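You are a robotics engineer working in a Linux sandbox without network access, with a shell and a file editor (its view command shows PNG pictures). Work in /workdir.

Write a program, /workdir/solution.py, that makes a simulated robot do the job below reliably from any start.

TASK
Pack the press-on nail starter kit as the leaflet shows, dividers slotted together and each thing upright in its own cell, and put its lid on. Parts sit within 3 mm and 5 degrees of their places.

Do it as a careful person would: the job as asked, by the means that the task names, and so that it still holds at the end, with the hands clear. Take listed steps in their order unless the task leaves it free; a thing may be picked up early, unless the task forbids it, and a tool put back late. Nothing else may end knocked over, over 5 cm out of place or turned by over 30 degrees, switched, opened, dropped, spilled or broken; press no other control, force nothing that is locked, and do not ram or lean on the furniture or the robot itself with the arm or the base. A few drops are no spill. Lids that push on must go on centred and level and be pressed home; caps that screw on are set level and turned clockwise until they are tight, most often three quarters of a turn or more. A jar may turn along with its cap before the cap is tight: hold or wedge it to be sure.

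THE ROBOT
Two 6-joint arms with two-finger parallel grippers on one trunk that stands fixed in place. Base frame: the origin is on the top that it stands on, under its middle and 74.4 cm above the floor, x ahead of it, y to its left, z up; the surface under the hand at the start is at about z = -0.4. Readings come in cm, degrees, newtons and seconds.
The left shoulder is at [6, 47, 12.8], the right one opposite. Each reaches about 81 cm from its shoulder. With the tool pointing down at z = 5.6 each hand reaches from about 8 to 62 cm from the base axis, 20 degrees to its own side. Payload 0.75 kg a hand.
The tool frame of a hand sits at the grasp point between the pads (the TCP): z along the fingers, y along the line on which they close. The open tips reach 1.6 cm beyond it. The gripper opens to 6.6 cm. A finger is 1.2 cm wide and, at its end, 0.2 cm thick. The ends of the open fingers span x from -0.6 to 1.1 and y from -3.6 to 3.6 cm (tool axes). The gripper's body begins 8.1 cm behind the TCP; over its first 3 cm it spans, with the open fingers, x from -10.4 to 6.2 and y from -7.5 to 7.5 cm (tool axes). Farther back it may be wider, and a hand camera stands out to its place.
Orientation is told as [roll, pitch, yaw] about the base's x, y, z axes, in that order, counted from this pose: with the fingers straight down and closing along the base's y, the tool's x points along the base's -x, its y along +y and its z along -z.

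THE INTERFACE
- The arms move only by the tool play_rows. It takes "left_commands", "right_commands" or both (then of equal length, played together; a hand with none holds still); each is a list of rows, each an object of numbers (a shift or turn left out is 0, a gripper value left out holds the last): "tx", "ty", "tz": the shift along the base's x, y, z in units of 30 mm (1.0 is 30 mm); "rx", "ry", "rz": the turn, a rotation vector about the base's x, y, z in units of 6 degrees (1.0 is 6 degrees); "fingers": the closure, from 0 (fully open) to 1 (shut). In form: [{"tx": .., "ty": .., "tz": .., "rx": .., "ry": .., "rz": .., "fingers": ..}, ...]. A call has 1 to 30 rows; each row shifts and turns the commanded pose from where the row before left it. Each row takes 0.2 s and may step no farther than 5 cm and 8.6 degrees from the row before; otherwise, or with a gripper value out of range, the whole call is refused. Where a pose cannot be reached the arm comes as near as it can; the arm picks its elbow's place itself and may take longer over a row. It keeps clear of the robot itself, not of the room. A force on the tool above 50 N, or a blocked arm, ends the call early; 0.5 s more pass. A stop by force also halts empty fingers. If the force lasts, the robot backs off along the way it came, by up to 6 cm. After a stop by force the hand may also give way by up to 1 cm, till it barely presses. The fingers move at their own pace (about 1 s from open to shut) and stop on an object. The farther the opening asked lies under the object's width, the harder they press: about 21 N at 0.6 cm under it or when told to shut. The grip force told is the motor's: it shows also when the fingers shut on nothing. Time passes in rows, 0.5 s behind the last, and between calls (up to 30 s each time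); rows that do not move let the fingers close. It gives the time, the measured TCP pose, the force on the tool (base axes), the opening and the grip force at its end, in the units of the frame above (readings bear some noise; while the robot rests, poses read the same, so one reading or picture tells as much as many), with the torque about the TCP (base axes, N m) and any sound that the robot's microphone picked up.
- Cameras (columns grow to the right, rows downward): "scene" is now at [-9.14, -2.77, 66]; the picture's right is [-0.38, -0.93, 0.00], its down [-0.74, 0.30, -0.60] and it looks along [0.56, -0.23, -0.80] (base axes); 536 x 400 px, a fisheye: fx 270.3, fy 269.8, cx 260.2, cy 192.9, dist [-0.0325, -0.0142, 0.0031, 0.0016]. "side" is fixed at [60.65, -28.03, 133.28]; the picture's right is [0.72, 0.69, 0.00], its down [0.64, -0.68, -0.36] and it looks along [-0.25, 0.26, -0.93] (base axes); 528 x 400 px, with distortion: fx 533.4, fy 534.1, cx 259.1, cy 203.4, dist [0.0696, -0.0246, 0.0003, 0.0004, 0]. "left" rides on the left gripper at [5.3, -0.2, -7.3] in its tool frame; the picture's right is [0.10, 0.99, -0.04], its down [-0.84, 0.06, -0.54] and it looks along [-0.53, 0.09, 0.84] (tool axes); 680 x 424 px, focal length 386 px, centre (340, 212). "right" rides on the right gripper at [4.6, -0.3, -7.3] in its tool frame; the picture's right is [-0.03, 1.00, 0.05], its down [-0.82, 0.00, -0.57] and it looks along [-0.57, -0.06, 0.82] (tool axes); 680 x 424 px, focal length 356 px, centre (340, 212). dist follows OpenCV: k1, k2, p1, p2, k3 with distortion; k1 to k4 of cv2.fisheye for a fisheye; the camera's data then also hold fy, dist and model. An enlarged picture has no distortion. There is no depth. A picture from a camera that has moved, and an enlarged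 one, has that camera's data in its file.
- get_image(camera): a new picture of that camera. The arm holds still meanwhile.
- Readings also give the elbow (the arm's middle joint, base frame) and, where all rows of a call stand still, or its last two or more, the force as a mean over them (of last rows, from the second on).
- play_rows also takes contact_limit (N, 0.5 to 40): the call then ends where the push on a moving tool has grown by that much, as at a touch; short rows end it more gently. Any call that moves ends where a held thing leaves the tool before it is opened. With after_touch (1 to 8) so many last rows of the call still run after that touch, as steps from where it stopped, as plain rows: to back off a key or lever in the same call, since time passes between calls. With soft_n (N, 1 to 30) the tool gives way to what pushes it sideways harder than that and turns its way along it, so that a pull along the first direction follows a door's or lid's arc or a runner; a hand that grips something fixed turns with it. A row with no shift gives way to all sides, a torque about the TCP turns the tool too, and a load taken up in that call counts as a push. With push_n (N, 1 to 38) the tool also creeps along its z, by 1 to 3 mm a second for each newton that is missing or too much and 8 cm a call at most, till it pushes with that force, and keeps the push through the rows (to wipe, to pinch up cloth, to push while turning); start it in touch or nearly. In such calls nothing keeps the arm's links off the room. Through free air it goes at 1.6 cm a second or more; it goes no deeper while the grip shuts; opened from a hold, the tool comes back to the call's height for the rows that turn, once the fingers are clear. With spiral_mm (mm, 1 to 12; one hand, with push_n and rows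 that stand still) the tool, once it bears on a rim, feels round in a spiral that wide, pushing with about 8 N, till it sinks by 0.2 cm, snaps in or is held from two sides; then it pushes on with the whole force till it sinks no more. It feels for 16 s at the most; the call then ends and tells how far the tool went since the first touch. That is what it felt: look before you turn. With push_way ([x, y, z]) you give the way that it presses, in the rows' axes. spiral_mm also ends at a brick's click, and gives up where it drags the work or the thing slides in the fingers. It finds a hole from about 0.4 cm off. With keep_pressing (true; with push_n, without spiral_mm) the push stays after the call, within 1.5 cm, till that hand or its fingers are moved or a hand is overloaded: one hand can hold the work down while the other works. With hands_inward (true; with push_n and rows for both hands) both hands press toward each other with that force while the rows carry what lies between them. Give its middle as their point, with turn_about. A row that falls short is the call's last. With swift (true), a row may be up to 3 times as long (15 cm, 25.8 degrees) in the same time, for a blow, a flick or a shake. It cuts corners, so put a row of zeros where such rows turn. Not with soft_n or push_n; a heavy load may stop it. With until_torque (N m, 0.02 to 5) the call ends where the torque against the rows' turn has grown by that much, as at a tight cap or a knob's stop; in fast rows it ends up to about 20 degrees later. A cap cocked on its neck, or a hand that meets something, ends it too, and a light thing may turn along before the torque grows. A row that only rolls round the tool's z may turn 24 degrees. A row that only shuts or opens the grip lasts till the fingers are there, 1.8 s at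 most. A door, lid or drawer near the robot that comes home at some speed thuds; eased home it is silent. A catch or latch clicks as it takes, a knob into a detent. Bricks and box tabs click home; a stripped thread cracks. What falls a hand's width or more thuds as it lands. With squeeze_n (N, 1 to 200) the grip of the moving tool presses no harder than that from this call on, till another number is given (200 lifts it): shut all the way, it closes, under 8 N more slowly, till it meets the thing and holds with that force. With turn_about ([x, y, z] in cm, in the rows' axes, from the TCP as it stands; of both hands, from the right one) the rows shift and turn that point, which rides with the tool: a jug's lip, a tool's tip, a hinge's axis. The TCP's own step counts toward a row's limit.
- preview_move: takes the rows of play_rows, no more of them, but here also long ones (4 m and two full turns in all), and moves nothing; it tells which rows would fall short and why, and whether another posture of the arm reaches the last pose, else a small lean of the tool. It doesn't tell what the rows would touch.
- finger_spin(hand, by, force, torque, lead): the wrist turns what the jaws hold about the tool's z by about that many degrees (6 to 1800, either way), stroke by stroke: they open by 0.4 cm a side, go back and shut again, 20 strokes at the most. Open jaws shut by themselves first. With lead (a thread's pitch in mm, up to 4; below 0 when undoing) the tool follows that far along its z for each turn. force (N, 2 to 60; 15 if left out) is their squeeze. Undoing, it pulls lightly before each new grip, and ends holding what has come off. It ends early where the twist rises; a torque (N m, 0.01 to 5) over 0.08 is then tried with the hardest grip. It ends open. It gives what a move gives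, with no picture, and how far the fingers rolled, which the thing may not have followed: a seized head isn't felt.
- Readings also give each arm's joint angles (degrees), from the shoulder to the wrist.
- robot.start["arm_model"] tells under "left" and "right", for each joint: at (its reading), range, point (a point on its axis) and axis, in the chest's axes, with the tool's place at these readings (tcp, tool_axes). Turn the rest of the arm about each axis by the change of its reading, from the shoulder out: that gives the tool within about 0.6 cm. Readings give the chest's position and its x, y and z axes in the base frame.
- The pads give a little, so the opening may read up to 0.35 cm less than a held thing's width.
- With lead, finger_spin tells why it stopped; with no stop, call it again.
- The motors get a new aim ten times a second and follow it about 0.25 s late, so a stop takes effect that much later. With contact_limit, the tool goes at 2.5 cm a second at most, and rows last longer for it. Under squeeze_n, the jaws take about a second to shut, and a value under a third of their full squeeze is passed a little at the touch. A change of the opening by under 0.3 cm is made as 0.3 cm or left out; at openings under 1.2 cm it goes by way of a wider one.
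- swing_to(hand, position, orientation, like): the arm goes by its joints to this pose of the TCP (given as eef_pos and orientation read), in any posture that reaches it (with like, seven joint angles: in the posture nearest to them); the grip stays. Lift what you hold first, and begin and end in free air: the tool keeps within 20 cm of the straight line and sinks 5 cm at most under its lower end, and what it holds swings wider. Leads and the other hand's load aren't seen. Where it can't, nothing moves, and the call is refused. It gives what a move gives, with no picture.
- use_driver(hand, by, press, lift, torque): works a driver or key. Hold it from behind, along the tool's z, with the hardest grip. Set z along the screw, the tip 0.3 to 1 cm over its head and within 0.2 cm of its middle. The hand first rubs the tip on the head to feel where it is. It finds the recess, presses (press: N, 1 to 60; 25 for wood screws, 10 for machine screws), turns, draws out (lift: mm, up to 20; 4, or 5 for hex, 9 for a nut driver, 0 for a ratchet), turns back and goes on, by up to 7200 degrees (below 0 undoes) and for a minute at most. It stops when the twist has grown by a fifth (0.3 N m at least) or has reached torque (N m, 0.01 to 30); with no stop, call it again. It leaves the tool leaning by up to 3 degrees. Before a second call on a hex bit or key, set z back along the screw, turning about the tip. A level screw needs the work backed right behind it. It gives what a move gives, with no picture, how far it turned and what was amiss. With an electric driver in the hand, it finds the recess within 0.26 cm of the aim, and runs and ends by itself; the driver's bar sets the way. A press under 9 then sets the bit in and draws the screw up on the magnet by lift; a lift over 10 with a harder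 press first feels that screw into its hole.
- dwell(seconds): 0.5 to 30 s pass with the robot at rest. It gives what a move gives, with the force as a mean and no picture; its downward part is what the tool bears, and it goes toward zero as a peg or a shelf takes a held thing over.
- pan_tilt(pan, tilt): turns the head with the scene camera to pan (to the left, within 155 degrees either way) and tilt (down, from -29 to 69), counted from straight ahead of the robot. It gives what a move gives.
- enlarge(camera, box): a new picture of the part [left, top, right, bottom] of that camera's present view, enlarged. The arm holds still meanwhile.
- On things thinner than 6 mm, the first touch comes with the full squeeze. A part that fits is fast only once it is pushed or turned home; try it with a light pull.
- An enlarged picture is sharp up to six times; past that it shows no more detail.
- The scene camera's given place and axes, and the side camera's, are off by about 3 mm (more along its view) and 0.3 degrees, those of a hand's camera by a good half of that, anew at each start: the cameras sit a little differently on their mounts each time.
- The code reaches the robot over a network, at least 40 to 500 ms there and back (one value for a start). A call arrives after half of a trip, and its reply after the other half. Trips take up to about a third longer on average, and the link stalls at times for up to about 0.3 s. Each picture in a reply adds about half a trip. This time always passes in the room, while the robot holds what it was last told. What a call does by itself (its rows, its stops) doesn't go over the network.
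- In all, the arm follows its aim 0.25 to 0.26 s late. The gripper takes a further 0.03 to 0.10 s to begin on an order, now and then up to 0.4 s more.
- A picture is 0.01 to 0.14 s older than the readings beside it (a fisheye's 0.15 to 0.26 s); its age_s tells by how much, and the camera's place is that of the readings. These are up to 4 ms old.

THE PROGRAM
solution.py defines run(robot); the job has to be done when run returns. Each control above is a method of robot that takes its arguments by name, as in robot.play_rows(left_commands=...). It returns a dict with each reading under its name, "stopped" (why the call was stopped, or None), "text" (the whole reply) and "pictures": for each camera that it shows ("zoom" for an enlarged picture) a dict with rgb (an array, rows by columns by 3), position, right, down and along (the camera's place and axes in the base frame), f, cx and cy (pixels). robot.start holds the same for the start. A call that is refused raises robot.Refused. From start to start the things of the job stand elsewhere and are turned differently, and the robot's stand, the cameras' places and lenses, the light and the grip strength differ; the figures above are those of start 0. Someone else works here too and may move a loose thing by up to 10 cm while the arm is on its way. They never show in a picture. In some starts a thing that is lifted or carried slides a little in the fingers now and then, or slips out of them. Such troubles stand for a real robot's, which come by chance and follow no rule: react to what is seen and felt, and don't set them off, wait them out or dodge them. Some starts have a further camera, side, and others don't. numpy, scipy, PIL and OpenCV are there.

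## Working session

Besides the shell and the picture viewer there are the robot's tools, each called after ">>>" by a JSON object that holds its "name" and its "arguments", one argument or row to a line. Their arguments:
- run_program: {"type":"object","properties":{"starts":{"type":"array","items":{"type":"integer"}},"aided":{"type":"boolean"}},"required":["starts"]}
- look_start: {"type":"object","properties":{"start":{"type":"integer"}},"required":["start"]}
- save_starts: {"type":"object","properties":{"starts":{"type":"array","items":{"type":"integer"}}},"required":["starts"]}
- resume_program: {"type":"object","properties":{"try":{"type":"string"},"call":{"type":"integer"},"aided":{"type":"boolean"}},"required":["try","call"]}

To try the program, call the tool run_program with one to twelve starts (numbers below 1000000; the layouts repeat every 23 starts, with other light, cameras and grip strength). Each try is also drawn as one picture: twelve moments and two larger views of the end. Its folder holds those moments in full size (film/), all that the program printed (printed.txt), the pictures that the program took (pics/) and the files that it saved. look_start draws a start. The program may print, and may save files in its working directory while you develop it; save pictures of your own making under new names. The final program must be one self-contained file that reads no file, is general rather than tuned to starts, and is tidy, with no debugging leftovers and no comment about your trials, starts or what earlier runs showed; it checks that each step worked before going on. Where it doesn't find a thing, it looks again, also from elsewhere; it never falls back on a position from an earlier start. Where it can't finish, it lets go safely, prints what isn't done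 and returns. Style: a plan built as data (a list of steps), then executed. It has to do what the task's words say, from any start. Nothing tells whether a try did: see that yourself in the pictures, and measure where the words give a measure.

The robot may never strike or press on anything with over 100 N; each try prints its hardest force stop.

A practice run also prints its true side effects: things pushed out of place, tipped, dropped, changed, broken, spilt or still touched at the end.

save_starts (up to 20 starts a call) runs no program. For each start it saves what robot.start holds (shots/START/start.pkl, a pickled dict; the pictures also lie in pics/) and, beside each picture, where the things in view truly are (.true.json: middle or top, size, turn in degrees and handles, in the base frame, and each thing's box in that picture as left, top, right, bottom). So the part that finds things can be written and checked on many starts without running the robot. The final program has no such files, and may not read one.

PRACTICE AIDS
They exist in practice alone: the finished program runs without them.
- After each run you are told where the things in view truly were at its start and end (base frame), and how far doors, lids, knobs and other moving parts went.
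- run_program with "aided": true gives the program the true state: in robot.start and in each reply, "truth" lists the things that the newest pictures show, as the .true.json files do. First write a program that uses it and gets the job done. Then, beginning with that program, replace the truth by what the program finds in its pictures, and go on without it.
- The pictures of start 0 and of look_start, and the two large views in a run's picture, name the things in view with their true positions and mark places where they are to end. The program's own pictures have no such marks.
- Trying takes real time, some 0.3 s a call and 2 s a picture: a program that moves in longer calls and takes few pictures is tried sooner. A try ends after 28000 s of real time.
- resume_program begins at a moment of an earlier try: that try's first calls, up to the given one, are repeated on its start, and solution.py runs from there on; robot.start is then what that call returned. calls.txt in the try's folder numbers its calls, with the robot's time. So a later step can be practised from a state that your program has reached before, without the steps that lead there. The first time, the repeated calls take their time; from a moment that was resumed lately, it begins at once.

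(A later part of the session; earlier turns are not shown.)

```bash
cd /workdir && cat src/50_job.py src/dbg.py; cat tools/build.sh tools/ed.py tools/dev.py tools/load.py
```

```text
# ---------------------------------------------------------------- the job

# Put a part on a base, at a goal in the base's frame. Gates are the heights above the goal
# at which it enters something narrow.
Step = namedtuple("Step", "part base goal gates")

CELL_THINGS = ["glue", "oil", "buffer block", "lotion", "base coat", "top coat", "remover", "glitter"]
CASES = ["red case", "blue case"]
# Where the leaflet's panels 4, 5 and 7 show what is in each cell and pocket, from left to right.
CELL_SPOTS = [(805, 155), (846, 163), (885, 168), (927, 183), (73, 407), (115, 416), (156, 430), (198, 440)]
POCKET_SPOTS = [(585, 368), (658, 385)]


def make_plan(cells, pockets):
    """The leaflet's steps, in nominal sizes. cells: the back row, then the front row."""
    plan = [Step("long divider", "box", at(0, 0, FLOOR), (6.2, 3.2))]
    plan += [Step(f"short divider {k + 1}", "box", at(x * PITCH, 0, FLOOR, 90 * DEG), (6.2, 3.2, 1.6))
             for k, x in enumerate((0, 1, -1))]
    plan += [Step(name, "box", at((k % 4 - 1.5) * PITCH, 2.3 if k < 4 else -2.3, FLOOR), (6.2, 3.2))
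             for k, name in enumerate(cells)]
    plan += [Step("upper tier", "box", at(0, 0, RIM - 0.45), (0.45,))]
    plan += [Step(name, "upper tier", at(x, 0, 0.8), (2.3, 0.65)) for x, name in zip((-4.55, 4.55), pockets)]
    plan += [Step("lid", "upper tier", at(0, 0, 1.4), (1.7,))]
    return plan


def read_leaflet(scene, view, leaflet, spots, names):
    """Which of the named things the leaflet shows at each spot, by their colours."""
    patches = [apply(leaflet.pose, on_leaflet(square_grid(6, 2) + spot) * leaflet.scale) for spot in spots]
    seen = np.median(tone(lookup(view.rgb, view.project(patches))), 1)
    known = np.array([scene.tones[KINDS[name].solids[0][1]][1] for name in names])
    return [names[k] for k in linear_sum_assignment(norm((seen[:, None] - known)[..., 1:]) ** 2)[1]]


def corners(part):
    return np.array(block(*zip(part.shape.low, part.shape.high))[0])


def attach(part, parent):
    part.pose, part.parent = (inverse(parent.world()) if parent else np.eye(4)) @ part.world(), parent


class Job:
    def __init__(self, robot):
        self.robot, self.scene, self.parts = robot, Scene(), {}
        self.arms = [Arm(robot, "left"), Arm(robot, "right")]
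        self.head = Head(robot)

    # ---- looking

    def park(self, arm):
        if norm((arm.tool.pose - arm.rest)[:3, 3]) > 5:
            arm.follow(way(self.scene, arm, arm.rest))

    def head_view(self, parts, margin=1.5):
        """An enlarged view of these parts, with what the arms cover marked."""
        points = np.vstack([apply(part.world(), corners(part)) for part in parts])
        view = self.head.zoom(np.vstack([points + margin, points - margin]))
        for arm in self.arms:
            arm.hide(view)
        return view

    def survey(self):
        """Finds the leaflet and all parts of the kit."""
        scene, scale = self.scene, 0.96
        for arm in self.arms:
            self.park(arm)
        view = self.head.panorama()
        map_ground(scene, view)
        for name in KINDS:
            part = self.parts[name] = Part(name, 1.0 if name == "leaflet" else scale)
            if (find_leaflet if name == "leaflet" else find)(scene, view, part) < 0.15:
                raise Trouble(f"the {name} is not in sight")
            if name == "box":
                fit(scene, [(view, part)], {part: spread(part, 3, 3, 0, 0.1)}, (5, 3, 2, 2))
            if name in ("leaflet", "box"):
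                size_up(scene, view, part)
                scale = part.scale if name == "box" else scale
            scene.bodies.append(part)
            learn_tones(scene, view, part)
        map_ground(scene, view)
        for part in scene.bodies[2:]:
            set_height(view, part, ground_level(scene, view, part))
            fit(scene, [(view, part)], {part: spread(part, 1, 0, 0, 0.1)}, (3, 2))

    def looseness(self, part):
        """How far a part may be from where it is thought to be, as a covariance."""
        holder = self.holder(part)
        if not holder:
            return spread(part, 0.25, 0.12, 0.3 * DEG, 2 * DEG * bool(part.kind.turns))
        to_part = inverse(part.pose)
        transfer = np.array([untwist(to_part @ twist(1e-4 * e) @ part.pose) for e in np.eye(6)]).T / 1e-4
        transfer[5] *= bool(part.kind.turns)
        slide = np.diag([0.2, 0.04, 0.2, 1 * DEG, 3 * DEG, 1 * DEG])
        return transfer @ slide ** 2 @ transfer.T + 1e-8 * np.eye(6)

    def holder(self, part):
        return next((arm for arm in self.arms if arm.held is part), None)

    def is_there(self, view, part):
        """False if a head view has a good sight of the part's place and the part is not near it."""
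        if shown_pixels(self.scene, view, part)[2] < 0.5:
            return True
        before = part.pose
        fit(self.scene, [(view, part)], {part: spread(part, 0.3, 0, 0, 3 * DEG * bool(part.kind.turns))})
        if presence(self.scene, view, part) > 0.15:
            return True
        part.pose = before
        return False

    def look(self, arm, parts):
        """Measures the tool and these parts in one fit to the hand camera and the head camera."""
        scene, head, hand = self.scene, self.head_view(parts), arm.view()
        arm.hide_fingers(hand, 7)
        for part in parts:
            if part is not arm.held and not self.is_there(head, part):
                raise Trouble(f"the {part.name} is not where it was")
        predicted, covariance = arm.calibration.predict(arm.q)
        arm.tool.pose = predicted
        marks = [body for body in scene.bodies[1:] if body.parent is None and body not in parts
                 and len(scene.edges(hand, body, 10).local) > 5]
        if covariance[3:, 3:].trace() > (1.5 * DEG) ** 2:
            swivel(scene, hand, marks + parts, 8 * DEG)
        free = {arm.tool: covariance} | {part: self.looseness(part) for part in parts}
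        sights = [(hand, body) for body in marks + parts] + [(head, part) for part in parts]
        before = {part: part.pose for part in parts}
        fitted = fit(scene, sights, free, (16, 12, 8, 5, 3, 2), {arm.tool: predicted})
        seen = np.concatenate([support(hand, scene.edges(hand, body), 2) for body in marks + parts if body is not arm.held] + [[]])
        self.quality = seen.mean() if len(seen) else 1
        if self.quality < 0.25:
            arm.tool.pose = predicted
            for part in parts:
                part.pose = before[part]
            return False
        arm.calibration.correct(arm.tool.pose, fitted[arm.tool])
        return True

    def calibrate(self, arm):
        """Looks at the things on the arm's side from several postures."""
        shoulder, box = arm.linkage.shoulder, self.parts["box"]
        own = [part for part in self.scene.bodies[2:] if (part.middle() - box.middle())[1] * np.sign(shoulder[1]) > 12]
        mounted = arm.find_mount()
        for parts, yaw, height in ((own, 0, 18), (own, 50, 12), (own, -80, 15), ([box], -80, 13), ([box], 0, 15)):
            middle = np.mean([part.middle() for part in parts], 0)
            pose = at(*middle[:2], height, yaw * DEG * np.sign(shoulder[1])) @ at(x=-5) @ DOWN
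            reach = pose[:2, 3] - shoulder[:2]
            pose[:2, 3] = shoulder[:2] + unit(reach) * np.clip(norm(reach), 24, 54)
            self.travel(arm, pose)
            mounted = mounted or arm.find_mount()
            self.look(arm, parts)

    # ---- moving

    def travel(self, arm, pose):
        for other in self.arms:
            if other is not arm:
                self.park(other)
        arm.follow(way(self.scene, arm, pose))

    def pick(self, part, route):
        arm, grasp = route.arm, route.grasp
        part.pose = part.pose @ inverse(part.world()) @ route.source
        tips = np.vstack([finger_points(grasp.opening, side, FINGER[:1]) for side in SIDES])
        arm.set_fingers(FULL_OPENING)
        self.travel(arm, at(z=5.5) @ part.world() @ grasp.pose)
        if not self.look(arm, [part]):
            raise Trouble(f"the hand camera does not show the {part.name}")
        arm.set_fingers(grasp.opening)
        arm.align(at(z=2.2) @ part.world() @ grasp.pose, tips, 0.2)
        arm.align(part.world() @ grasp.pose, tips, 0.1, 0.6)
        arm.set_fingers(0)
        if not -0.45 < arm.opening - grasp.width < 0.3:
            arm.set_fingers(grasp.opening)
            raise Trouble(f"the fingers did not get the {part.name}")
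        attach(part, arm.tool)
        miss = untwist(part.pose @ grasp.pose)
        part.pose = twist(miss * [1, 0, 1, 0, 1, 0]) @ inverse(grasp.pose)
        arm.held = part
        arm.move(at(z=4.0) @ arm.tool.pose, 0.7)
        self.look(arm, [part])

    def let_go(self, arm, base):
        part = arm.held
        attach(part, base)
        arm.held = None
        arm.set_fingers(arm.opening + 1.15)
        arm.move(at(z=5.5) @ arm.tool.pose, 0.8)

    def lower(self, arm, pose):
        """Lowers the tool gently to a pose. Returns by how much it stayed above it."""
        arm.move(pose, 0.35, touching=True)
        return arm.tool.pose[2, 3] - pose[2, 3]

    def wiggle(self, arm, pose, radius):
        """Circles about a pose, leaning on whatever is in the way. Returns by how much the tool stayed above it."""
        angles = np.arange(0, 4 * np.pi, np.pi / 4)
        poses = [at(radius * np.cos(a), radius * np.sin(a)) @ pose @ at(yaw=radius / 12 * np.sin(1.5 * a)) for a in angles]
        arm.follow([arm.calibration.solve(stop) for stop in poses + [pose]], touching=True)
        return arm.tool.pose[2, 3] - pose[2, 3]

    def seat(self, arm, base, goal, gates):
        """Lowers the held part through its gates to the goal, and lets go."""
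        part = arm.held

        def above(height):
            return base.world() @ at(z=height) @ goal @ inverse(part.pose)

        self.travel(arm, above(gates[0] + 1.5))
        self.look(arm, [base, part])
        for gate in gates:
            for attempt in range(4):
                arm.move(above(gate + 0.8), 0.6, touching=gate < gates[0])
                self.look(arm, [base, part])
                arm.align(above(gate + 0.4), apply(part.pose, corners(part)[::2]), 0.08)
                through = above(gate - 0.7)
                allowed = 0.3 + max(0.7 - gate, 0)
                if self.lower(arm, through) < allowed or self.wiggle(arm, through, 0.15 + 0.05 * attempt) < allowed:
                    break
            else:
                raise Trouble(f"the {part.name} does not go in")
        self.lower(arm, above(-0.25))
        self.let_go(arm, base)
        arm.set_fingers(FULL_OPENING)
        self.look(arm, [base, part])

    def set_down(self, arm, spot):
        part = arm.held
        self.travel(arm, at(z=1.5) @ spot @ inverse(part.pose))
        self.look(arm, [part])
        arm.align(at(z=0.6) @ spot @ inverse(part.pose), apply(part.pose, corners(part)), 0.2)
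        self.lower(arm, at(z=-0.25) @ spot @ inverse(part.pose))
        self.let_go(arm, None)

    def free_spots(self, part):
        """Poses on the bare table, between the arms, where a part can wait for another grasp."""
        scene, view = self.scene, self.head.reference
        steep = norm(slopes(view, 1.0).reshape(*view.clear.shape, -1))
        cell = 0.25
        rough = lookup(cv2.dilate(steep, np.ones((3, 3))), map_pixels(view, scene.table, cell)) > 0.1
        room = ndimage.distance_transform_edt(~rough) * cell
        rows, columns = np.nonzero(room[::4, ::4] > 1.5)
        places = MAP_CORNER + np.c_[columns, rows]
        stretch = np.max([norm(places - arm.linkage.shoulder[:2]) for arm in self.arms], 0)
        order = np.argsort(stretch + 3 * np.maximum(13 - norm(places), 0))
        foot = np.array(list(itertools.product(*np.linspace(part.shape.low, part.shape.high, 5).T[:2], [0])))
        others = [body for body in scene.bodies if body is not part]
        spots = []
        for place, yaw in itertools.product(places[order[:600]], np.array([90, 60, 120]) * DEG):
            pose = at(*place, scene.table, yaw)
            points = apply(pose, foot)
            if (len(spots) < 8 and all(norm(spot[:2, 3] - place) > 3.5 for spot in spots)
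                    and lookup(room, (points[:, :2] - MAP_CORNER) / cell).min() > 1.0
                    and clearance(points + UP, others, 2.0) == 2.0):
                spots.append(pose)
        return spots

    def goal(self, step):
        base, goal = self.parts[step.base], step.goal.copy()
        goal[:3, 3] *= base.scale
        return base, goal

    def carry_out(self, step):
        part, (base, goal) = self.parts[step.part], self.goal(step)
        gates = np.array(step.gates) * part.scale
        for _ in range(3):
            planner = Planner(self.scene, self.arms, part)
            ends = [(0, base.world() @ goal, gates[0] + 2)]
            route = direct = planner.route(part.world(), ends)
            if direct.cost > 7:
                waits = [(3 + planner.route(spot, ends).cost, spot, 8.0) for spot in self.free_spots(part)]
                route = min(direct, planner.route(part.world(), [wait for wait in waits if wait[0] < np.inf]),
                            key=lambda entry: entry.cost)
            if route.cost == np.inf:
                raise Trouble(f"no arm can bring the {part.name} to its place")
            self.pick(part, route)
            if route is direct:
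                self.seat(route.arm, base, inverse(base.world()) @ route.destination, gates)
                part.pose = min(alike(part, part.pose), key=lambda pose: abs(yaw_of(inverse(goal) @ pose)))
                return
            self.set_down(route.arm, route.destination)


def run(robot):
    job = Job(robot)
    job.survey()
    leaflet = job.parts["leaflet"]
    view = job.head.reference
    plan = make_plan(read_leaflet(job.scene, view, leaflet, CELL_SPOTS, CELL_THINGS),
                     read_leaflet(job.scene, view, leaflet, POCKET_SPOTS, CASES))
    for arm in reversed(job.arms):
        job.calibrate(arm)
    for step in plan:
        job.carry_out(step)


# ---- development wrapper: logs every call
import pickle as _pk, time as _tm, os as _os, traceback as _tb
np.set_printoptions(precision=2,suppress=True,linewidth=250,floatmode='fixed',legacy='1.25')
class _Rec:
    def __init__(s, robot):
        s._r=robot; s.Refused=robot.Refused; s.start=robot.start; s.log=[('start',{},s._strip(robot.start))]; s.t0=_tm.time()
    def _strip(s,r):
        d={k:v for k,v in r.items() if k!='pictures'}
        d['pictures']={c:{a:b for a,b in p.items() if a!='rgb'} for c,p in r.get('pictures',{}).items()}
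        return d
    def __getattr__(s,name):
        f=getattr(s._r,name)
        def g(**kw):
            try: r=f(**kw)
            except s.Refused as e:
                s.log.append((name,kw,{'refused':str(e)})); raise
            d=s._strip(r); d['wall']=_tm.time()-s.t0
            s.log.append((name,kw,d))
            if r.get('stopped'): _T('STOPPED',r['stopped'])
            for l in r.get('text','').split('\n'):
                if 'sound' in l or 'heard' in l: _T('SOUND',l)
            return r
        return g
_G={'trace':[],'hook':None,'fit':None}
def _T(*a): _G['trace'].append(f"{len(_G['rec'].log)-1} "+' '.join('%.2f'%x if isinstance(x,(float,np.floating)) else str(x) for x in a))
def _d(P):
    d=untwist(P); return '[%.1f %.1f %.1f|%.1f %.1f %.1f]'%(*d[:3]*10,*d[3:]/DEG)
def _wrap(cls,name,f):
    o=getattr(cls,name); setattr(cls,name,lambda *a,**k:f(o,*a,**k))
_fit=fit
def fit(scene,sights,free,*a,**k):
    if len(free)>1: _G['fit']=sights
    return _fit(scene,sights,free,*a,**k)
def _look(o,job,arm,parts,*a,**k):
    t=arm.tool.pose; b=[p.pose for p in parts]; _G['fit']=None; r='X'
    try: r=o(job,arm,parts,*a,**k); return r
    finally:
        S=_G['fit'] or []; V=list(dict.fromkeys(v for v,_ in S))
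        def sup(v,B):
            s=np.concatenate([support(v,job.scene.edges(v,p),2) for p in B]+[[]]); return '%d/%d'%(100*s.mean() if len(s) else 0,len(s))
        _T(' look',r,'tool',_d(inverse(t)@arm.tool.pose),sup(V[0],[p for v,p in S if v is V[0] and p not in parts]) if V else '',
           *[f"{p.name} {_d(p.pose@inverse(q) if p is arm.held else inverse(q)@p.pose)} {' '.join(sup(v,[p]) for v in V)}" for p,q in list(zip(parts,b))[:2]],
           'rel '+_d(min(alike(parts[1],inverse(parts[0].world()@_G['goal'])@parts[1].world()),key=lambda P:abs(yaw_of(P)))) if len(parts)==2 and 'goal' in _G else '')
        if _G['hook']: _G['hook'](job,arm,parts,S,V)
_wrap(Job,'look',_look)
def _co(o,job,step,*a):
    _G['goal']=job.goal(step)[1]; _G['job']=job; _T('STEP',step.part); return o(job,step,*a)
_wrap(Job,'carry_out',_co)
def _pick(o,job,part,route):
    f=lambda P:'(%.0f %.0f yaw %.0f bend %.0f)'%(*P[:2,3],yaw_of(P@DOWN)/DEG,route.arm.calibration.solve(P)[2]/DEG)
    _T('pick',route.arm.hand,route.cost,'tilt %.0f'%(np.arccos(min(1,-route.grasp.pose[2,2]))/DEG),f(route.source@route.grasp.pose),f(route.destination@route.grasp.pose)); return o(job,part,route)
_wrap(Job,'pick',_pick)
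def _al(o,arm,pose,*a,**k):
    n=len(_G['rec'].log); r=o(arm,pose,*a,**k); _T('  align',len(_G['rec'].log)-n,_d(inverse(pose)@arm.tool.pose)); return r
_wrap(Arm,'align',_al)
def _sf(o,arm,w,*a,**k):
    t=arm.tool.pose; r=o(arm,w,*a,**k)
    if w==0: _T('  grip',float(arm.opening),_d(inverse(t)@arm.tool.pose))
    return r
_wrap(Arm,'set_fingers',_sf)
for _n in('lower','wiggle'):
    def _lw(o,job,arm,pose,*a,_n=_n,**k):
        r=o(job,arm,pose,*a,**k); _T('  '+_n,r,_d(inverse(pose)@arm.tool.pose)); return r
    _wrap(Job,_n,_lw)
_ti=Trouble.__init__
def _tr(s,*a): _T('TROUBLE',*a); _ti(s,*a)
Trouble.__init__=_tr
_run=run
def run(robot):
    rec=_G['rec']=_Rec(robot)
    try: _run(rec)
    except Exception as e: _T('CRASH',_tb.format_exc()[-700:]); print('CRASH',repr(e)[:200])
    finally:
        open('trace.txt','w').write('\n'.join(_G['trace'])+'\n')
        _pk.dump(rec.log,open('log.pkl','wb')); print('wall',round(_tm.time()-rec.t0),'cpu',round(_tm.process_time()))
cd /workdir; cat src/[0-9]*.py > final.py; cat final.py src/dbg.py > solution.py; python3 -m py_compile solution.py && wc -l final.py
import glob
def sub(old,new,count=1):
    hits=[f for f in sorted(glob.glob('/workdir/src/[0-9]*.py')) if old in open(f).read()]
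    assert len(hits)==1,(hits,old[:80])
    s=open(hits[0]).read(); assert count==0 or s.count(old)==count,(s.count(old),old[:80])
    open(hits[0],'w').write(s.replace(old,new))
def redef(head,new):
    """replaces the def/class starting with head (with its indentation) by new"""
    hits=[f for f in sorted(glob.glob('/workdir/src/[0-9]*.py')) if '\n'+head in open(f).read()]
    assert len(hits)==1,(hits,head)
    L=open(hits[0]).read().split('\n'); I=[k for k,l in enumerate(L) if l.startswith(head)]; assert len(I)==1,head; i=I[0]; ind=len(head)-len(head.lstrip()); j=i+1
    while j<len(L) and (not L[j].strip() or len(L[j])-len(L[j].lstrip())>ind): j+=1
    e=j
    while not L[j-1].strip(): j-=1
    if new.strip(): L[i:j]=new.strip('\n').split('\n')
    else: L[i:e]=[]
    open(hits[0],'w').write('\n'.join(L).rstrip('\n')+'\n')
import sys,glob,time,os; sys.path.insert(0,'/workdir/tools')
from load import load; from mont import mont; from truth import truth
for _f in sorted(glob.glob('/workdir/src/[0-9]*.py')): exec(compile(open(_f).read(),_f,'exec'))
np.set_printoptions(precision=2,suppress=True,linewidth=200,sign=' ',floatmode='fixed',legacy='1.25')
NAMES={'starter kit box':'box','bow lid':'lid','mini glue bottle':'glue','mini oil bottle':'oil','mini buffer block':'buffer block','mini lotion bottle':'lotion','base coat bottle':'base coat','top coat bottle':'top coat','mini remover bottle':'remover','glitter vial':'glitter','nail case':'red case'}
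def true_poses(s):
    out={};k=0
    for t in truth(s):
        n=NAMES.get(t['name'],t['name'])
        if n=='short divider': k+=1; n+=f' {k}'
        out[n]=at(*t['centre'][:2],t['foot_top_z'][0],t['yaw']*DEG)
        if n=='box': sc=t['size'][0]/19
    return out,sc
def draw(scene,v,bodies,sc=1,mask=True):
    im=v.rgb[:,:,::-1]
    im=cv2.resize(np.clip(im,0,255).astype('u1'),None,fx=sc,fy=sc)
    if mask:
        cs,_=cv2.findContours(cv2.resize((v.clear<.5).astype('u1'),None,fx=sc,fy=sc),cv2.RETR_LIST,cv2.CHAIN_APPROX_SIMPLE); cv2.drawContours(im,cs,-1,(0,255,255),1)
    for b in bodies:
        e=scene.edges(v,b); s=support(v,e)
        for p,q in zip(placed(v,e)[1],s): cv2.circle(im,tuple(int(x) for x in np.rint(((p+.5)*sc-.5)*8)),8,(0,255,0) if q>.3 else (255,0,0),-1,cv2.LINE_AA,3)
    return im
def save(ims,cols=2,sc=1,labels=None): cv2.imwrite('/workdir/pics/m.png',mont(ims,cols,sc,labels)); print('written')
RUNS=[2,3,4,7,9,10,11,12,13,15,16]
def zooms(s):
    log,P=load(f'/workdir/runs/007_start{s}'); return [p for i,c,r,p in P if c=='scene+']
import pickle,glob,cv2,re,numpy as np,os
def load(d):
    """returns log and list of (call index, camera, reply, picture dict with rgb)"""
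    log=pickle.load(open(d+'/log.pkl','rb'))
    fs=[f for f in glob.glob(d+'/pics/*.png') if not os.path.basename(f).startswith('000_')]
    fs.sort(key=lambda f:int(os.path.basename(f).split('_')[0]))
    out=[];k=0;last=log[0][2]
    for i,(n,kw,r) in enumerate(log):
        if 'left_eef_pos' in r: last=r
        if i and r.get('pictures'):
            for c,p in r['pictures'].items():
                if k>=len(fs): break
                p=dict(p); p['file']=fs[k]; p['rgb']=cv2.imread(fs[k])[:,:,::-1].copy(); k+=1
                out.append((i,kw.get('camera')+('+' if n=='enlarge' else ''),{**last,**r},p))
    return log,out
```

>>> {"name": "run_program", "arguments": {
  "starts": [2,3,7],
  "aided": true
}}

```text
start 2: the program ran to its end; ended at 131 s after 83 calls; force stops 0; side effects: the hand isn't clear of kit box; picture: runs/009_start2/film.png
truly, at the start (base frame, cm): starter kit box middle [34.3, -2.4, 2.7], turned -77.0 degrees; long divider middle [16.8, 17.9, 1.7], turned 102.0 degrees; short divider middle [22.1, 14.6, 1.7], turned 102.0 degrees; upper tier middle [30.1, -32.3, 1.7], turned 106.0 degrees; short divider middle [24.1, 26.7, 1.7], turned -78.0 degrees; short divider middle [26.5, 15.5, 1.7], turned 102.0 degrees; bow lid middle [43.1, -26.6, 2.0], turned -86.0 degrees; mini glue bottle middle [39.3, 15.3, 2.8], turned -78.0 degrees; mini oil bottle middle [31.6, 25.3, 2.8], turned -73.0 degrees; mini buffer block middle [33.9, 13.5, 2.8], turned -84.0 degrees; mini lotion bottle middle [35.5, 33.2, 2.8], turned -78.0 degrees; base coat bottle middle [37.0, 19.7, 2.8], turned 137.0 degrees; top coat bottle middle [29.1, 31.8, 2.8], turned -78.0 degrees; mini remover bottle middle [30.2, 20.1, 2.8], turned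 -7.0 degrees; glitter vial middle [48.7, 28.0, 2.2], turned 113.0 degrees; nail case middle [19.6, -1.7, 1.1], turned 101.0 degrees
truly, at the end (base frame, cm): starter kit box middle [34.5, -2.5, 2.7], turned -77.0 degrees; long divider middle [34.5, -2.5, 3.5], turned 103.0 degrees; short divider middle [22.1, 14.6, 1.7], turned 102.0 degrees; upper tier middle [30.1, -32.3, 1.7], turned 106.0 degrees; short divider middle [24.1, 26.7, 1.7], turned -78.0 degrees; short divider middle [26.5, 15.5, 1.7], turned 102.0 degrees; bow lid middle [43.1, -26.6, 2.0], turned -86.0 degrees; mini glue bottle middle [39.4, 15.3, 2.8], turned -78.0 degrees; mini oil bottle middle [31.6, 25.3, 2.8], turned -73.0 degrees; mini buffer block middle [33.9, 13.5, 2.8], turned -84.0 degrees; mini lotion bottle middle [35.5, 33.2, 2.8], turned -78.0 degrees; base coat bottle middle [37.1, 19.7, 2.8], turned 137.0 degrees; top coat bottle middle [29.2, 31.8, 2.8], turned -78.0 degrees; mini remover bottle middle [30.2, 20.1, 2.8], turned -7.0 degrees; glitter vial middle [48.7, 28.0, 2.2], turned 113.0 degrees; nail case middle [19.6, -1.7, 1.1], turned 101.0 degrees
CRASH Trouble('the long divider is not where it was')
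wall 178 cpu 18

start 3: the program ran to its end; ended at 246 s after 230 calls; force stops 0; side effects: none; picture: runs/009_start3/film.png
truly, at the start (base frame, cm): starter kit box middle [30.6, -0.8, 2.7], turned -94.0 degrees; long divider middle [21.1, 21.7, 1.7], turned -94.0 degrees; short divider middle [25.2, 17.3, 1.7], turned -94.0 degrees; upper tier middle [36.6, -29.0, 1.7], turned 93.0 degrees; short divider middle [30.3, 28.1, 1.7], turned -94.0 degrees; short divider middle [30.3, 18.8, 1.7], turned 72.0 degrees; bow lid middle [23.9, -30.8, 2.0], turned 87.0 degrees; mini glue bottle middle [41.6, 13.4, 2.8], turned -94.0 degrees; mini oil bottle middle [37.9, 19.6, 2.8], turned 179.0 degrees; mini buffer block middle [34.2, 24.1, 2.8], turned 98.0 degrees; mini lotion bottle middle [42.7, 31.2, 2.8], turned -94.0 degrees; base coat bottle middle [51.1, 23.2, 2.2], turned 44.0 degrees; top coat bottle middle [36.4, 31.6, 2.8], turned -94.0 degrees; mini remover bottle middle [42.3, 25.3, 2.8], turned -94.0 degrees; glitter vial middle [36.5, 13.5, 2.8], turned -51.0 degrees; nail case middle [18.1, 3.0, 1.1], turned -87.0 degrees
truly, at the end (base frame, cm): starter kit box middle [30.4, -0.9, 2.7], turned -93.0 degrees; long divider middle [30.4, -0.9, 1.5], turned -93.0 degrees; short divider middle [30.1, -5.1, 1.5], turned 177.0 degrees; upper tier middle [36.6, -29.0, 1.7], turned 93.0 degrees; short divider middle [30.4, -0.9, 1.5], turned 177.0 degrees; short divider middle [30.6, 3.4, 1.5], turned -4.0 degrees; bow lid middle [23.9, -30.8, 2.0], turned 87.0 degrees; mini glue bottle middle [32.7, 5.0, 2.6], turned -51.0 degrees; mini oil bottle middle [37.7, 19.6, 2.8], turned 179.0 degrees; mini buffer block middle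 [34.1, 24.2, 2.8], turned 98.0 degrees; mini lotion bottle middle [42.6, 31.2, 2.8], turned -94.0 degrees; base coat bottle middle [51.1, 23.2, 2.2], turned 44.0 degrees; top coat bottle middle [36.3, 31.6, 2.8], turned -94.0 degrees; mini remover bottle middle [42.2, 25.3, 2.8], turned -94.0 degrees; glitter vial middle [36.4, 13.5, 2.8], turned -51.0 degrees; nail case middle [18.1, 3.0, 1.1], turned -87.0 degrees
CRASH Trouble('the glue is not where it was')
wall 351 cpu 27

start 7: the program ran to its end; ended at 198 s after 146 calls; force stops 0; side effects: none; picture: runs/009_start7/film.png
truly, at the start (base frame, cm): starter kit box middle [34.1, 4.7, 2.4], turned -93.0 degrees; long divider middle [22.9, 27.4, 1.4], turned 87.0 degrees; short divider middle [27.6, 22.7, 1.4], turned 95.0 degrees; upper tier middle [41.4, -20.9, 1.3], turned 84.0 degrees; short divider middle [31.0, 33.8, 1.4], turned -91.0 degrees; short divider middle [32.2, 22.4, 1.4], turned 84.0 degrees; bow lid middle [26.4, -21.4, 1.7], turned 88.0 degrees; mini glue bottle middle [40.8, 19.8, 2.5], turned -90.0 degrees; mini oil bottle middle [36.9, 31.5, 2.5], turned -91.0 degrees; mini buffer block middle [36.6, 19.4, 2.5], turned 89.0 degrees; mini lotion bottle middle [43.5, 37.4, 2.5], turned -91.0 degrees; base coat bottle middle [43.2, 30.6, 2.5], turned -67.0 degrees; top coat bottle middle [37.1, 37.5, 2.5], turned -91.0 degrees; mini remover bottle middle [38.2, 23.9, 2.5], turned -56.0 degrees; glitter vial middle [53.1, 27.6, 1.9], turned 72.0 degrees; nail case middle [21.4, 10.7, 0.8], turned 92.0 degrees
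truly, at the end (base frame, cm): starter kit box middle [33.7, 4.5, 2.4], turned -93.0 degrees; long divider middle [33.8, 4.4, 1.2], turned 87.0 degrees; short divider middle [28.5, 22.5, 0.0], turned 88.0 degrees; upper tier middle [41.4, -20.9, 1.3], turned 84.0 degrees; short divider middle [33.7, 4.4, 3.1], turned 179.0 degrees; short divider middle [33.7, 22.3, 0.0], turned 84.0 degrees; bow lid middle [26.4, -21.4, 1.7], turned 88.0 degrees; mini glue bottle middle [40.7, 19.9, 2.5], turned -90.0 degrees; mini oil bottle middle [36.7, 31.5, 2.5], turned -91.0 degrees; mini buffer block middle [36.5, 19.4, 2.5], turned 89.0 degrees; mini lotion bottle middle [43.3, 37.4, 2.5], turned -91.0 degrees; base coat bottle middle [43.0, 30.6, 2.5], turned -66.0 degrees; top coat bottle middle [36.8, 37.6, 2.5], turned -91.0 degrees; mini remover bottle middle [38.0, 23.9, 2.5], turned -56.0 degrees; glitter vial middle [53.1, 27.6, 1.9], turned 72.0 degrees; nail case middle [21.4, 10.7, 0.8], turned 92.0 degrees
CRASH Trouble('the short divider 2 is not where it was')
wall 274 cpu 22
```

```bash
cd /workdir && cut -c1-230 runs/009_start3/trace.txt | head -120
```

```text
15  look True tool [-2.9 -2.7 3.9|1.9 -2.9 0.1] 69/19 lid [-0.1 -0.3 0.5|0.0 -0.1 -0.0] 83/303 83/544 upper tier [-0.4 -0.8 1.0|0.2 -0.1 -0.1] 77/440 80/516 
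18  look True tool [0.6 -0.2 0.3|0.0 -0.0 0.0] 0/0 lid [-0.0 -0.0 0.1|0.1 -0.0 0.0] 84/301 83/547 upper tier [-0.0 -0.1 0.1|0.0 -0.0 -0.1] 82/496 79/250 
21  look True tool [-0.6 -0.0 -0.6|0.0 0.2 -0.0] 57/342 lid [0.0 0.1 -0.1|0.1 0.0 0.0] 78/329 84/547 upper tier [-0.1 -0.1 0.1|-0.0 0.0 0.1] 83/469 80/606 
24  look True tool [0.4 1.2 -0.8|-0.2 0.0 -0.1] 68/451 box [-0.2 0.5 0.0|0.1 -0.0 0.0] 58/616 58/687 
27  look True tool [0.5 -0.2 -0.5|0.1 -0.0 0.0] 66/85 box [0.0 -0.1 0.2|0.0 -0.0 -0.0] 59/434 64/453 
32  look True tool [-1.8 -0.7 2.8|-0.8 0.8 0.5] 60/102 long divider [-0.3 0.3 -0.1|0.0 -0.0 0.0] 0/0 82/171 buffer block [-0.2 0.3 -0.1|0.1 -0.0 0.4] 78/48 76/54 
35  look True tool [1.2 -1.0 -0.9|0.0 0.1 0.0] 0/0 long divider [0.3 -0.3 0.0|-0.0 -0.0 0.0] 67/52 82/168 buffer block [0.0 -0.1 -0.1|0.1 0.0 -0.8] 80/72 78/33 
38  look True tool [0.1 -0.6 0.3|0.2 -0.2 0.0] 60/168 long divider [-0.2 0.2 0.1|0.0 -0.0 -0.0] 63/83 78/172 buffer block [0.0 0.2 0.2|0.0 -0.1 0.4] 80/55 83/50 
41  look True tool [0.6 0.3 0.7|-0.0 0.1 0.1] 76/435 box [0.0 -0.0 0.0|-0.0 0.0 -0.0] 63/574 58/672 
44  look True tool [-0.3 0.3 0.3|-0.1 0.0 -0.0] 58/90 box [0.0 0.0 -0.0|0.0 -0.0 -0.0] 59/498 64/463 
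44 STEP long divider
44 pick left 0.27 tilt 0 (21 24 yaw 86 bend 124) (31 2 yaw 85 bend 62)
48  look True tool [-0.2 0.1 -0.0|-0.1 0.0 -0.1] 77/116 long divider [0.1 -0.1 -0.3|0.0 0.0 0.0] 78/96 85/187 
50   align 1 [-0.2 0.9 1.7|-0.1 -0.1 0.1]
51   align 1 [0.0 0.8 0.7|-0.1 -0.1 -0.3]
52   grip 0.14 [-0.2 0.0 0.4|-0.0 -0.1 0.1]
55  look True tool [0.2 -0.6 0.1|0.0 0.1 0.0] 65/240 long divider [-0.7 0.3 1.3|0.2 -0.0 -0.1] 59/74 70/160 
58  look True tool [-0.5 0.4 0.6|0.1 0.1 0.0] 70/190 box [-0.0 -0.0 -0.0|-0.0 0.0 0.0] 50/320 60/595 long divider [0.1 -0.1 -1.5|-0.2 -0.2 -0.1] 79/71 59/163 rel [-2.7 0.9 71.5|-0.3 0.5 0.5]
61  look True tool [0.3 0.0 -0.2|0.1 0.0 0.1] 68/168 box [0.2 -0.4 0.1|0.0 -0.0 0.0] 48/328 60/531 long divider [0.3 -0.2 -0.8|-0.2 0.2 0.1] 71/74 51/167 rel [0.6 0.9 67.4|-0.1 -0.3 0.1]
62   align 1 [0.5 -0.2 0.3|0.0 0.2 0.1]
63   lower 0.04 [-0.4 -0.8 -0.4|0.1 -0.0 -0.1]
66  look True tool [-0.3 0.0 0.2|0.0 -0.0 -0.0] 82/65 box [-0.2 0.3 0.0|-0.0 -0.0 -0.0] 51/362 62/467 long divider [-0.0 -0.0 -0.4|0.0 -0.2 -0.0] 83/72 51/161 rel [0.1 -0.6 39.2|-0.0 -0.1 0.4]
68   align 2 [-0.0 0.5 0.6|-0.0 0.0 -0.0]
69   lower -0.11 [-0.6 -0.3 1.1|-0.0 0.2 -0.2]
70   lower 0.34 [0.1 -1.2 -3.4|0.2 0.2 -0.3]
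75  look True tool [0.1 -0.2 0.0|-0.1 0.1 0.1] 71/282 box [0.1 1.0 -0.1|-0.0 -0.0 0.2] 56/554 60/561 long divider [0.0 1.1 -0.8|0.0 -0.0 -0.4] 53/101 69/209 rel [0.1 0.4 0.2|0.2 -0.2 -0.1]
75 STEP short divider 1
75 pick left 0.28 tilt 0 (30 27 yaw 86 bend 114) (30 -1 yaw -4 bend 54)
79  look True tool [0.2 -0.2 -0.7|0.0 -0.1 -0.1] 65/185 short divider 1 [0.2 0.0 -0.9|0.0 -0.0 -0.0] 87/74 66/100 
81   align 1 [-0.3 0.0 0.9|-0.2 -0.1 -0.4]
82   align 1 [-0.6 0.2 1.6|-0.1 -0.0 -0.1]
83   grip 0.14 [-0.2 0.0 0.9|-0.1 -0.1 0.3]
86  look True tool [0.1 -0.3 0.1|-0.0 0.1 -0.0] 68/293 short divider 1 [-0.3 0.3 0.8|0.2 -0.2 -0.1] 55/37 64/58 
89  look True tool [0.2 0.0 0.2|0.0 -0.1 0.0] 54/92 box [0.2 -0.3 0.1|0.0 0.0 0.0] 59/423 65/626 short divider 1 [-0.4 0.0 -0.7|0.4 0.1 0.0] 32/35 58/8 rel [1.0 1.7 74.5|-0.6 -0.0 0.5]
92  look True tool [-0.1 0.0 0.2|-0.0 -0.0 0.0] 44/68 box [-0.2 0.2 0.0|0.0 0.0 0.0] 59/405 60/567 short divider 1 [0.0 0.0 -0.0|0.0 0.0 0.0] 29/37 49/6 rel [-0.9 1.4 65.3|0.2 0.4 0.1]
93   align 1 [0.1 -0.1 -0.6|0.1 0.2 -0.1]
94   lower 0.04 [-0.8 0.3 -0.4|-0.1 -0.0 -0.1]
97  look True tool [0.2 0.0 -0.1|0.0 0.0 -0.0] 0/0 box [0.2 -0.8 -0.1|-0.0 0.0 0.0] 58/405 61/465 short divider 1 [0.0 -0.0 0.1|-0.2 0.2 -0.0] 47/34 0/0 rel [0.9 0.2 38.3|0.4 0.2 0.2]
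98   align 1 [-0.6 0.2 -0.1|-0.2 0.1 -0.2]
99   lower 0.27 [-0.6 0.4 -2.7|0.1 -0.1 -0.2]
102  look True tool [-0.1 0.3 0.1|0.0 -0.0 -0.0] 0/0 box [-0.1 -0.0 -0.1|-0.1 -0.1 0.2] 60/375 64/395 short divider 1 [0.0 -0.0 -0.1|-0.1 0.1 -0.0] 68/28 0/0 rel [0.9 -0.6 24.9|-0.2 -0.1 -0.1]
104   align 2 [0.1 -0.3 0.7|0.0 -0.1 0.0]
105   lower 0.29 [-0.3 -0.6 -2.9|0.2 -0.0 -0.1]
106   lower 0.40 [-0.8 -1.8 -4.0|0.5 -0.4 0.0]
111  look True tool [-0.2 -0.1 0.0|0.0 -0.0 -0.0] 0/0 box [2.0 0.4 0.0|0.1 0.1 0.1] 62/583 67/419 short divider 1 [-0.4 1.6 0.1|-0.0 -0.0 0.1] 81/73 48/2 rel [0.5 -0.4 1.6|-0.5 -0.4 0.1]
111 STEP short divider 2
111 pick left 3.00 tilt 12 (25 16 yaw 86 bend 95) (29 -5 yaw -4 bend 45)
115  look True tool [0.5 -0.9 -0.2|-0.1 0.1 -0.0] 66/131 short divider 2 [0.2 0.4 -1.6|0.0 -0.0 0.2] 84/72 53/78 
117   align 1 [-1.3 -0.7 0.9|0.1 -0.1 -0.2]
122   align 5 [-0.1 0.2 -0.1|0.1 0.0 0.0]
123   grip 0.14 [-0.3 -0.5 0.2|-0.5 -0.3 0.1]
126  look True tool [-0.2 -0.4 0.1|-0.1 0.0 -0.1] 61/308 short divider 2 [-0.2 0.2 -0.1|0.4 -2.0 0.7] 61/40 34/12 
129  look True tool [-0.3 1.0 -0.2|0.1 -0.1 0.2] 63/148 box [0.1 -0.2 0.2|-0.0 -0.0 0.0] 63/356 62/476 short divider 2 [0.3 0.1 -0.6|0.6 0.5 0.1] 39/41 0/0 rel [-0.2 1.0 78.2|-1.1 0.3 0.2]
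132  look True tool [-0.1 0.1 0.1|0.0 0.0 -0.0] 63/120 box [-0.1 0.2 -0.1|0.0 -0.0 -0.1] 69/318 58/398 short divider 2 [-0.0 0.1 -0.3|0.2 -0.2 -0.0] 41/38 0/0 rel [0.9 -0.3 67.3|-0.3 -0.2 0.2]
133   align 1 [-0.5 0.1 -1.6|0.1 0.0 -0.1]
134   lower -0.15 [0.5 0.7 1.4|0.0 0.1 -0.1]
137  look True tool [0.4 -0.1 0.5|-0.1 0.1 -0.0] 65/67 box [0.3 -0.8 -0.2|-0.0 0.1 -0.2] 58/220 66/263 short divider 2 [0.1 0.1 -0.3|0.0 -0.1 -0.1] 70/27 0/0 rel [0.4 1.3 36.2|-0.1 0.0 0.5]
138   align 1 [-0.1 -0.1 0.1|0.2 0.2 -0.1]
139   lower 0.05 [-0.4 0.3 -0.4|-0.1 0.2 -0.1]
142  look True tool [-0.5 -0.4 -0.4|0.0 -0.0 0.0] 54/41 box [-1.0 -0.3 -0.1|-0.0 0.1 0.2] 58/207 66/205 short divider 2 [-0.0 0.0 -0.1|-0.1 -0.0 -0.0] 79/11 0/0 rel [0.2 0.4 19.0|0.3 0.2 -0.1]
146   align 4 [-0.3 -0.5 -1.0|0.3 -0.0 -0.0]
147   lower 0.12 [-0.6 0.7 -1.1|0.1 -0.1 -0.2]
148   lower 0.35 [-0.8 1.0 -3.4|-0.2 -0.0 -0.2]
153  look True tool [0.2 0.0 0.1|0.0 0.0 -0.0] 69/10 box [-0.5 -0.9 0.4|0.0 -0.1 0.8] 68/385 57/333 short divider 2 [-1.2 -0.6 -0.1|0.0 0.0 -0.2] 85/65 0/0 rel [-1.0 0.4 0.9|0.1 -0.0 0.1]
153 STEP short divider 3
153 pick left 0.07 tilt 0 (31 21 yaw 72 bend 104) (33 3 yaw -3 bend 61)
157  look True tool [-0.3 -0.4 -0.0|-0.0 -0.1 0.0] 66/312 short divider 3 [0.6 0.8 -1.6|0.0 -0.0 -0.1] 83/60 66/143 
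159   align 1 [-0.2 0.3 0.6|-0.2 -0.2 -0.0]
162   align 3 [0.4 0.6 0.4|-0.0 0.1 -0.1]
163   grip 0.11 [-0.7 -1.2 -0.6|0.2 -0.2 0.2]
166  look True tool [0.1 0.2 0.2|-0.0 0.0 0.0] 48/205 short divider 3 [-0.8 0.2 0.4|0.1 0.2 -0.1] 58/65 69/117 
169  look True tool [-0.2 0.3 0.2|0.1 0.0 0.1] 59/110 box [0.1 0.3 -0.3|0.0 -0.2 -0.1] 58/408 63/689 short divider 3 [0.1 0.1 -0.3|0.3 -0.6 0.1] 42/68 59/35 rel [0.3 0.3 72.9|-0.3 -0.6 0.4]
172  look True tool [-0.1 0.0 0.0|-0.0 0.0 -0.0] 63/87 box [-0.0 0.1 -0.1|-0.0 -0.0 -0.0] 56/415 64/664 short divider 3 [0.0 0.0 -0.5|-0.0 0.1 -0.2] 38/67 58/36 rel [-0.7 -1.5 67.9|-0.4 -0.0 0.4]
176   align 4 [-0.3 0.2 -0.1|0.1 0.1 -0.1]
177   lower 0.02 [-0.5 0.4 -0.2|-0.0 -0.0 -0.1]
180  look True tool [0.4 0.1 0.0|0.0 0.0 0.0] 41/79 box [0.1 -0.3 0.1|0.0 0.0 0.1] 53/370 65/621 short divider 3 [0.0 -0.1 -0.0|0.0 -0.1 0.1] 47/67 57/29 rel [0.4 0.0 37.8|-0.1 -0.1 -0.2]
184   align 4 [0.3 -0.3 0.5|-0.1 0.1 0.0]
185   lower 0.11 [-0.4 0.0 -1.1|-0.1 0.0 0.0]
188  look True tool [0.3 -0.1 -0.0|0.0 0.0 -0.1] 32/46 box [-0.1 -1.0 0.4|-0.0 0.1 0.2] 50/354 66/612 short divider 3 [-0.3 -0.0 -0.8|-0.2 0.8 -0.3] 60/66 88/19 rel [0.5 -0.5 24.2|0.1 0.8 0.2]
190   align 2 [-0.3 0.3 1.4|-0.3 0.1 0.0]
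191   lower 0.15 [-0.6 -0.3 -1.5|0.1 -0.1 0.0]
192   lower 0.23 [-0.4 -0.1 -2.3|0.1 -0.1 0.0]
197  look True tool [-0.1 0.2 -0.1|-0.0 -0.0 -0.0] 26/19 box [0.3 -0.2 -0.2|-0.1 -0.0 -0.1] 50/395 64/597 short divider 3 [-1.3 0.2 -0.0|-0.0 -0.0 -0.3] 84/61 78/40 rel [-0.9 0.0 -0.3|-0.1 -0.1 -0.3]
197 STEP glue
197 pick left 2.50 tilt 24 (41 13 yaw 0 bend 85) (33 5 yaw 42 bend 61)
201  look True tool [-0.3 -0.4 -0.0|-0.0 -0.0 0.1] 57/53 glue [-1.8 -0.3 0.4|-0.0 -0.1 0.0] 70/71 53/73 
203   align 1 [0.3 0.5 -0.7|-0.0 -0.2 -0.1]
204   align 1 [-0.1 -0.2 -0.6|-0.0 0.0 -0.1]
205   grip 1.17 [0.8 -0.0 0.6|0.0 -0.0 0.1]
208  look True tool [-0.0 -0.1 0.2|-0.0 0.0 -0.0] 47/76 glue [1.6 0.0 -0.0|0.0 -3.4 -0.0] 44/117 65/20 
211  look True tool [0.0 0.3 -0.1|0.0 -0.0 0.0] 73/32 box [-0.0 0.1 -0.2|0.0 0.0 0.0] 65/136 61/646 glue [0.7 0.1 -0.0|-0.1 -1.9 0.0] 26/116 18/43 rel [-2.8 0.9 72.7|1.3 1.3 -0.1]
214  look True tool [-0.0 0.1 -0.1|0.0 0.0 -0.0] 0/0 box [0.1 -0.1 0.2|0.0 -0.0 -0.0] 68/186 62/628 glue [0.2 0.0 0.4|0.1 -1.7 -0.0] 28/110 21/48 rel [-1.7 0.3 62.0|1.3 1.3 -0.1]
217   align 3 [-0.2 -0.4 -0.4|-0.0 0.1 -0.1]
218   lower 0.11 [-0.2 -0.1 -1.1|-0.0 0.1 -0.1]
221  look True tool [0.1 -0.1 0.0|-0.0 0.0 -0.0] 0/0 box [-0.2 0.2 -0.2|-0.0 0.0 0.0] 63/257 64/537 glue [0.4 0.1 -0.3|-0.3 -1.2 0.1] 20/111 21/51 rel [-0.2 0.2 38.9|0.6 1.0 0.1]
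223   align 2 [0.8 0.2 1.2|-0.2 -0.3 0.0]
224   lower 0.06 [-0.7 0.2 -0.4|-0.3 -0.2 0.0]
225   lower 0.36 [-1.1 -1.1 -3.4|0.2 -0.1 -0.1]
230 TROUBLE the glue is not where it was
230  look X tool [0.0 0.0 0.0|0.0 0.0 0.0]  box [0.3 0.6 -0.0|-0.0 -0.0 -0.2]  glue [0.0 0.0 0.0|0.0 0.0 0.0]  rel [0.7 1.1 1.1|0.2 -0.1 0.0]
230 CRASH rm, base, inverse(base.world()) @ route.destination, gates)
    ~~~~~~~~~^^^^^^^^^^^^^^^^^^^^^^^^^^^^^^^^^^^^^^^^^^^^^^^^^^^^^^^^^^^^^^^^^^^
  File "solution.py", line 1400, in seat
    self.look(arm, [base, part])
    ~~~~~~~~~^^^^^^^^^^^^^^^^^^^
  File "solution.py", line 1500, in <lambda>
    o=getattr(cls,name); setattr(cls,name,lambda *a,**k:f(o,*a,**k))
                                                        ~^^^^^^^^^^
  File "solution.py", line 1507, in _look
    try: r=o(job,arm,parts,*a,**k); return r
           ~^^^^^^^^^^^^^^^^^^^^^^
  File "solution.py", line 1293, in look
    raise Trouble(f"the {part.name} is not where it was")
<run_path>.Trouble: the glue is not where it was
```

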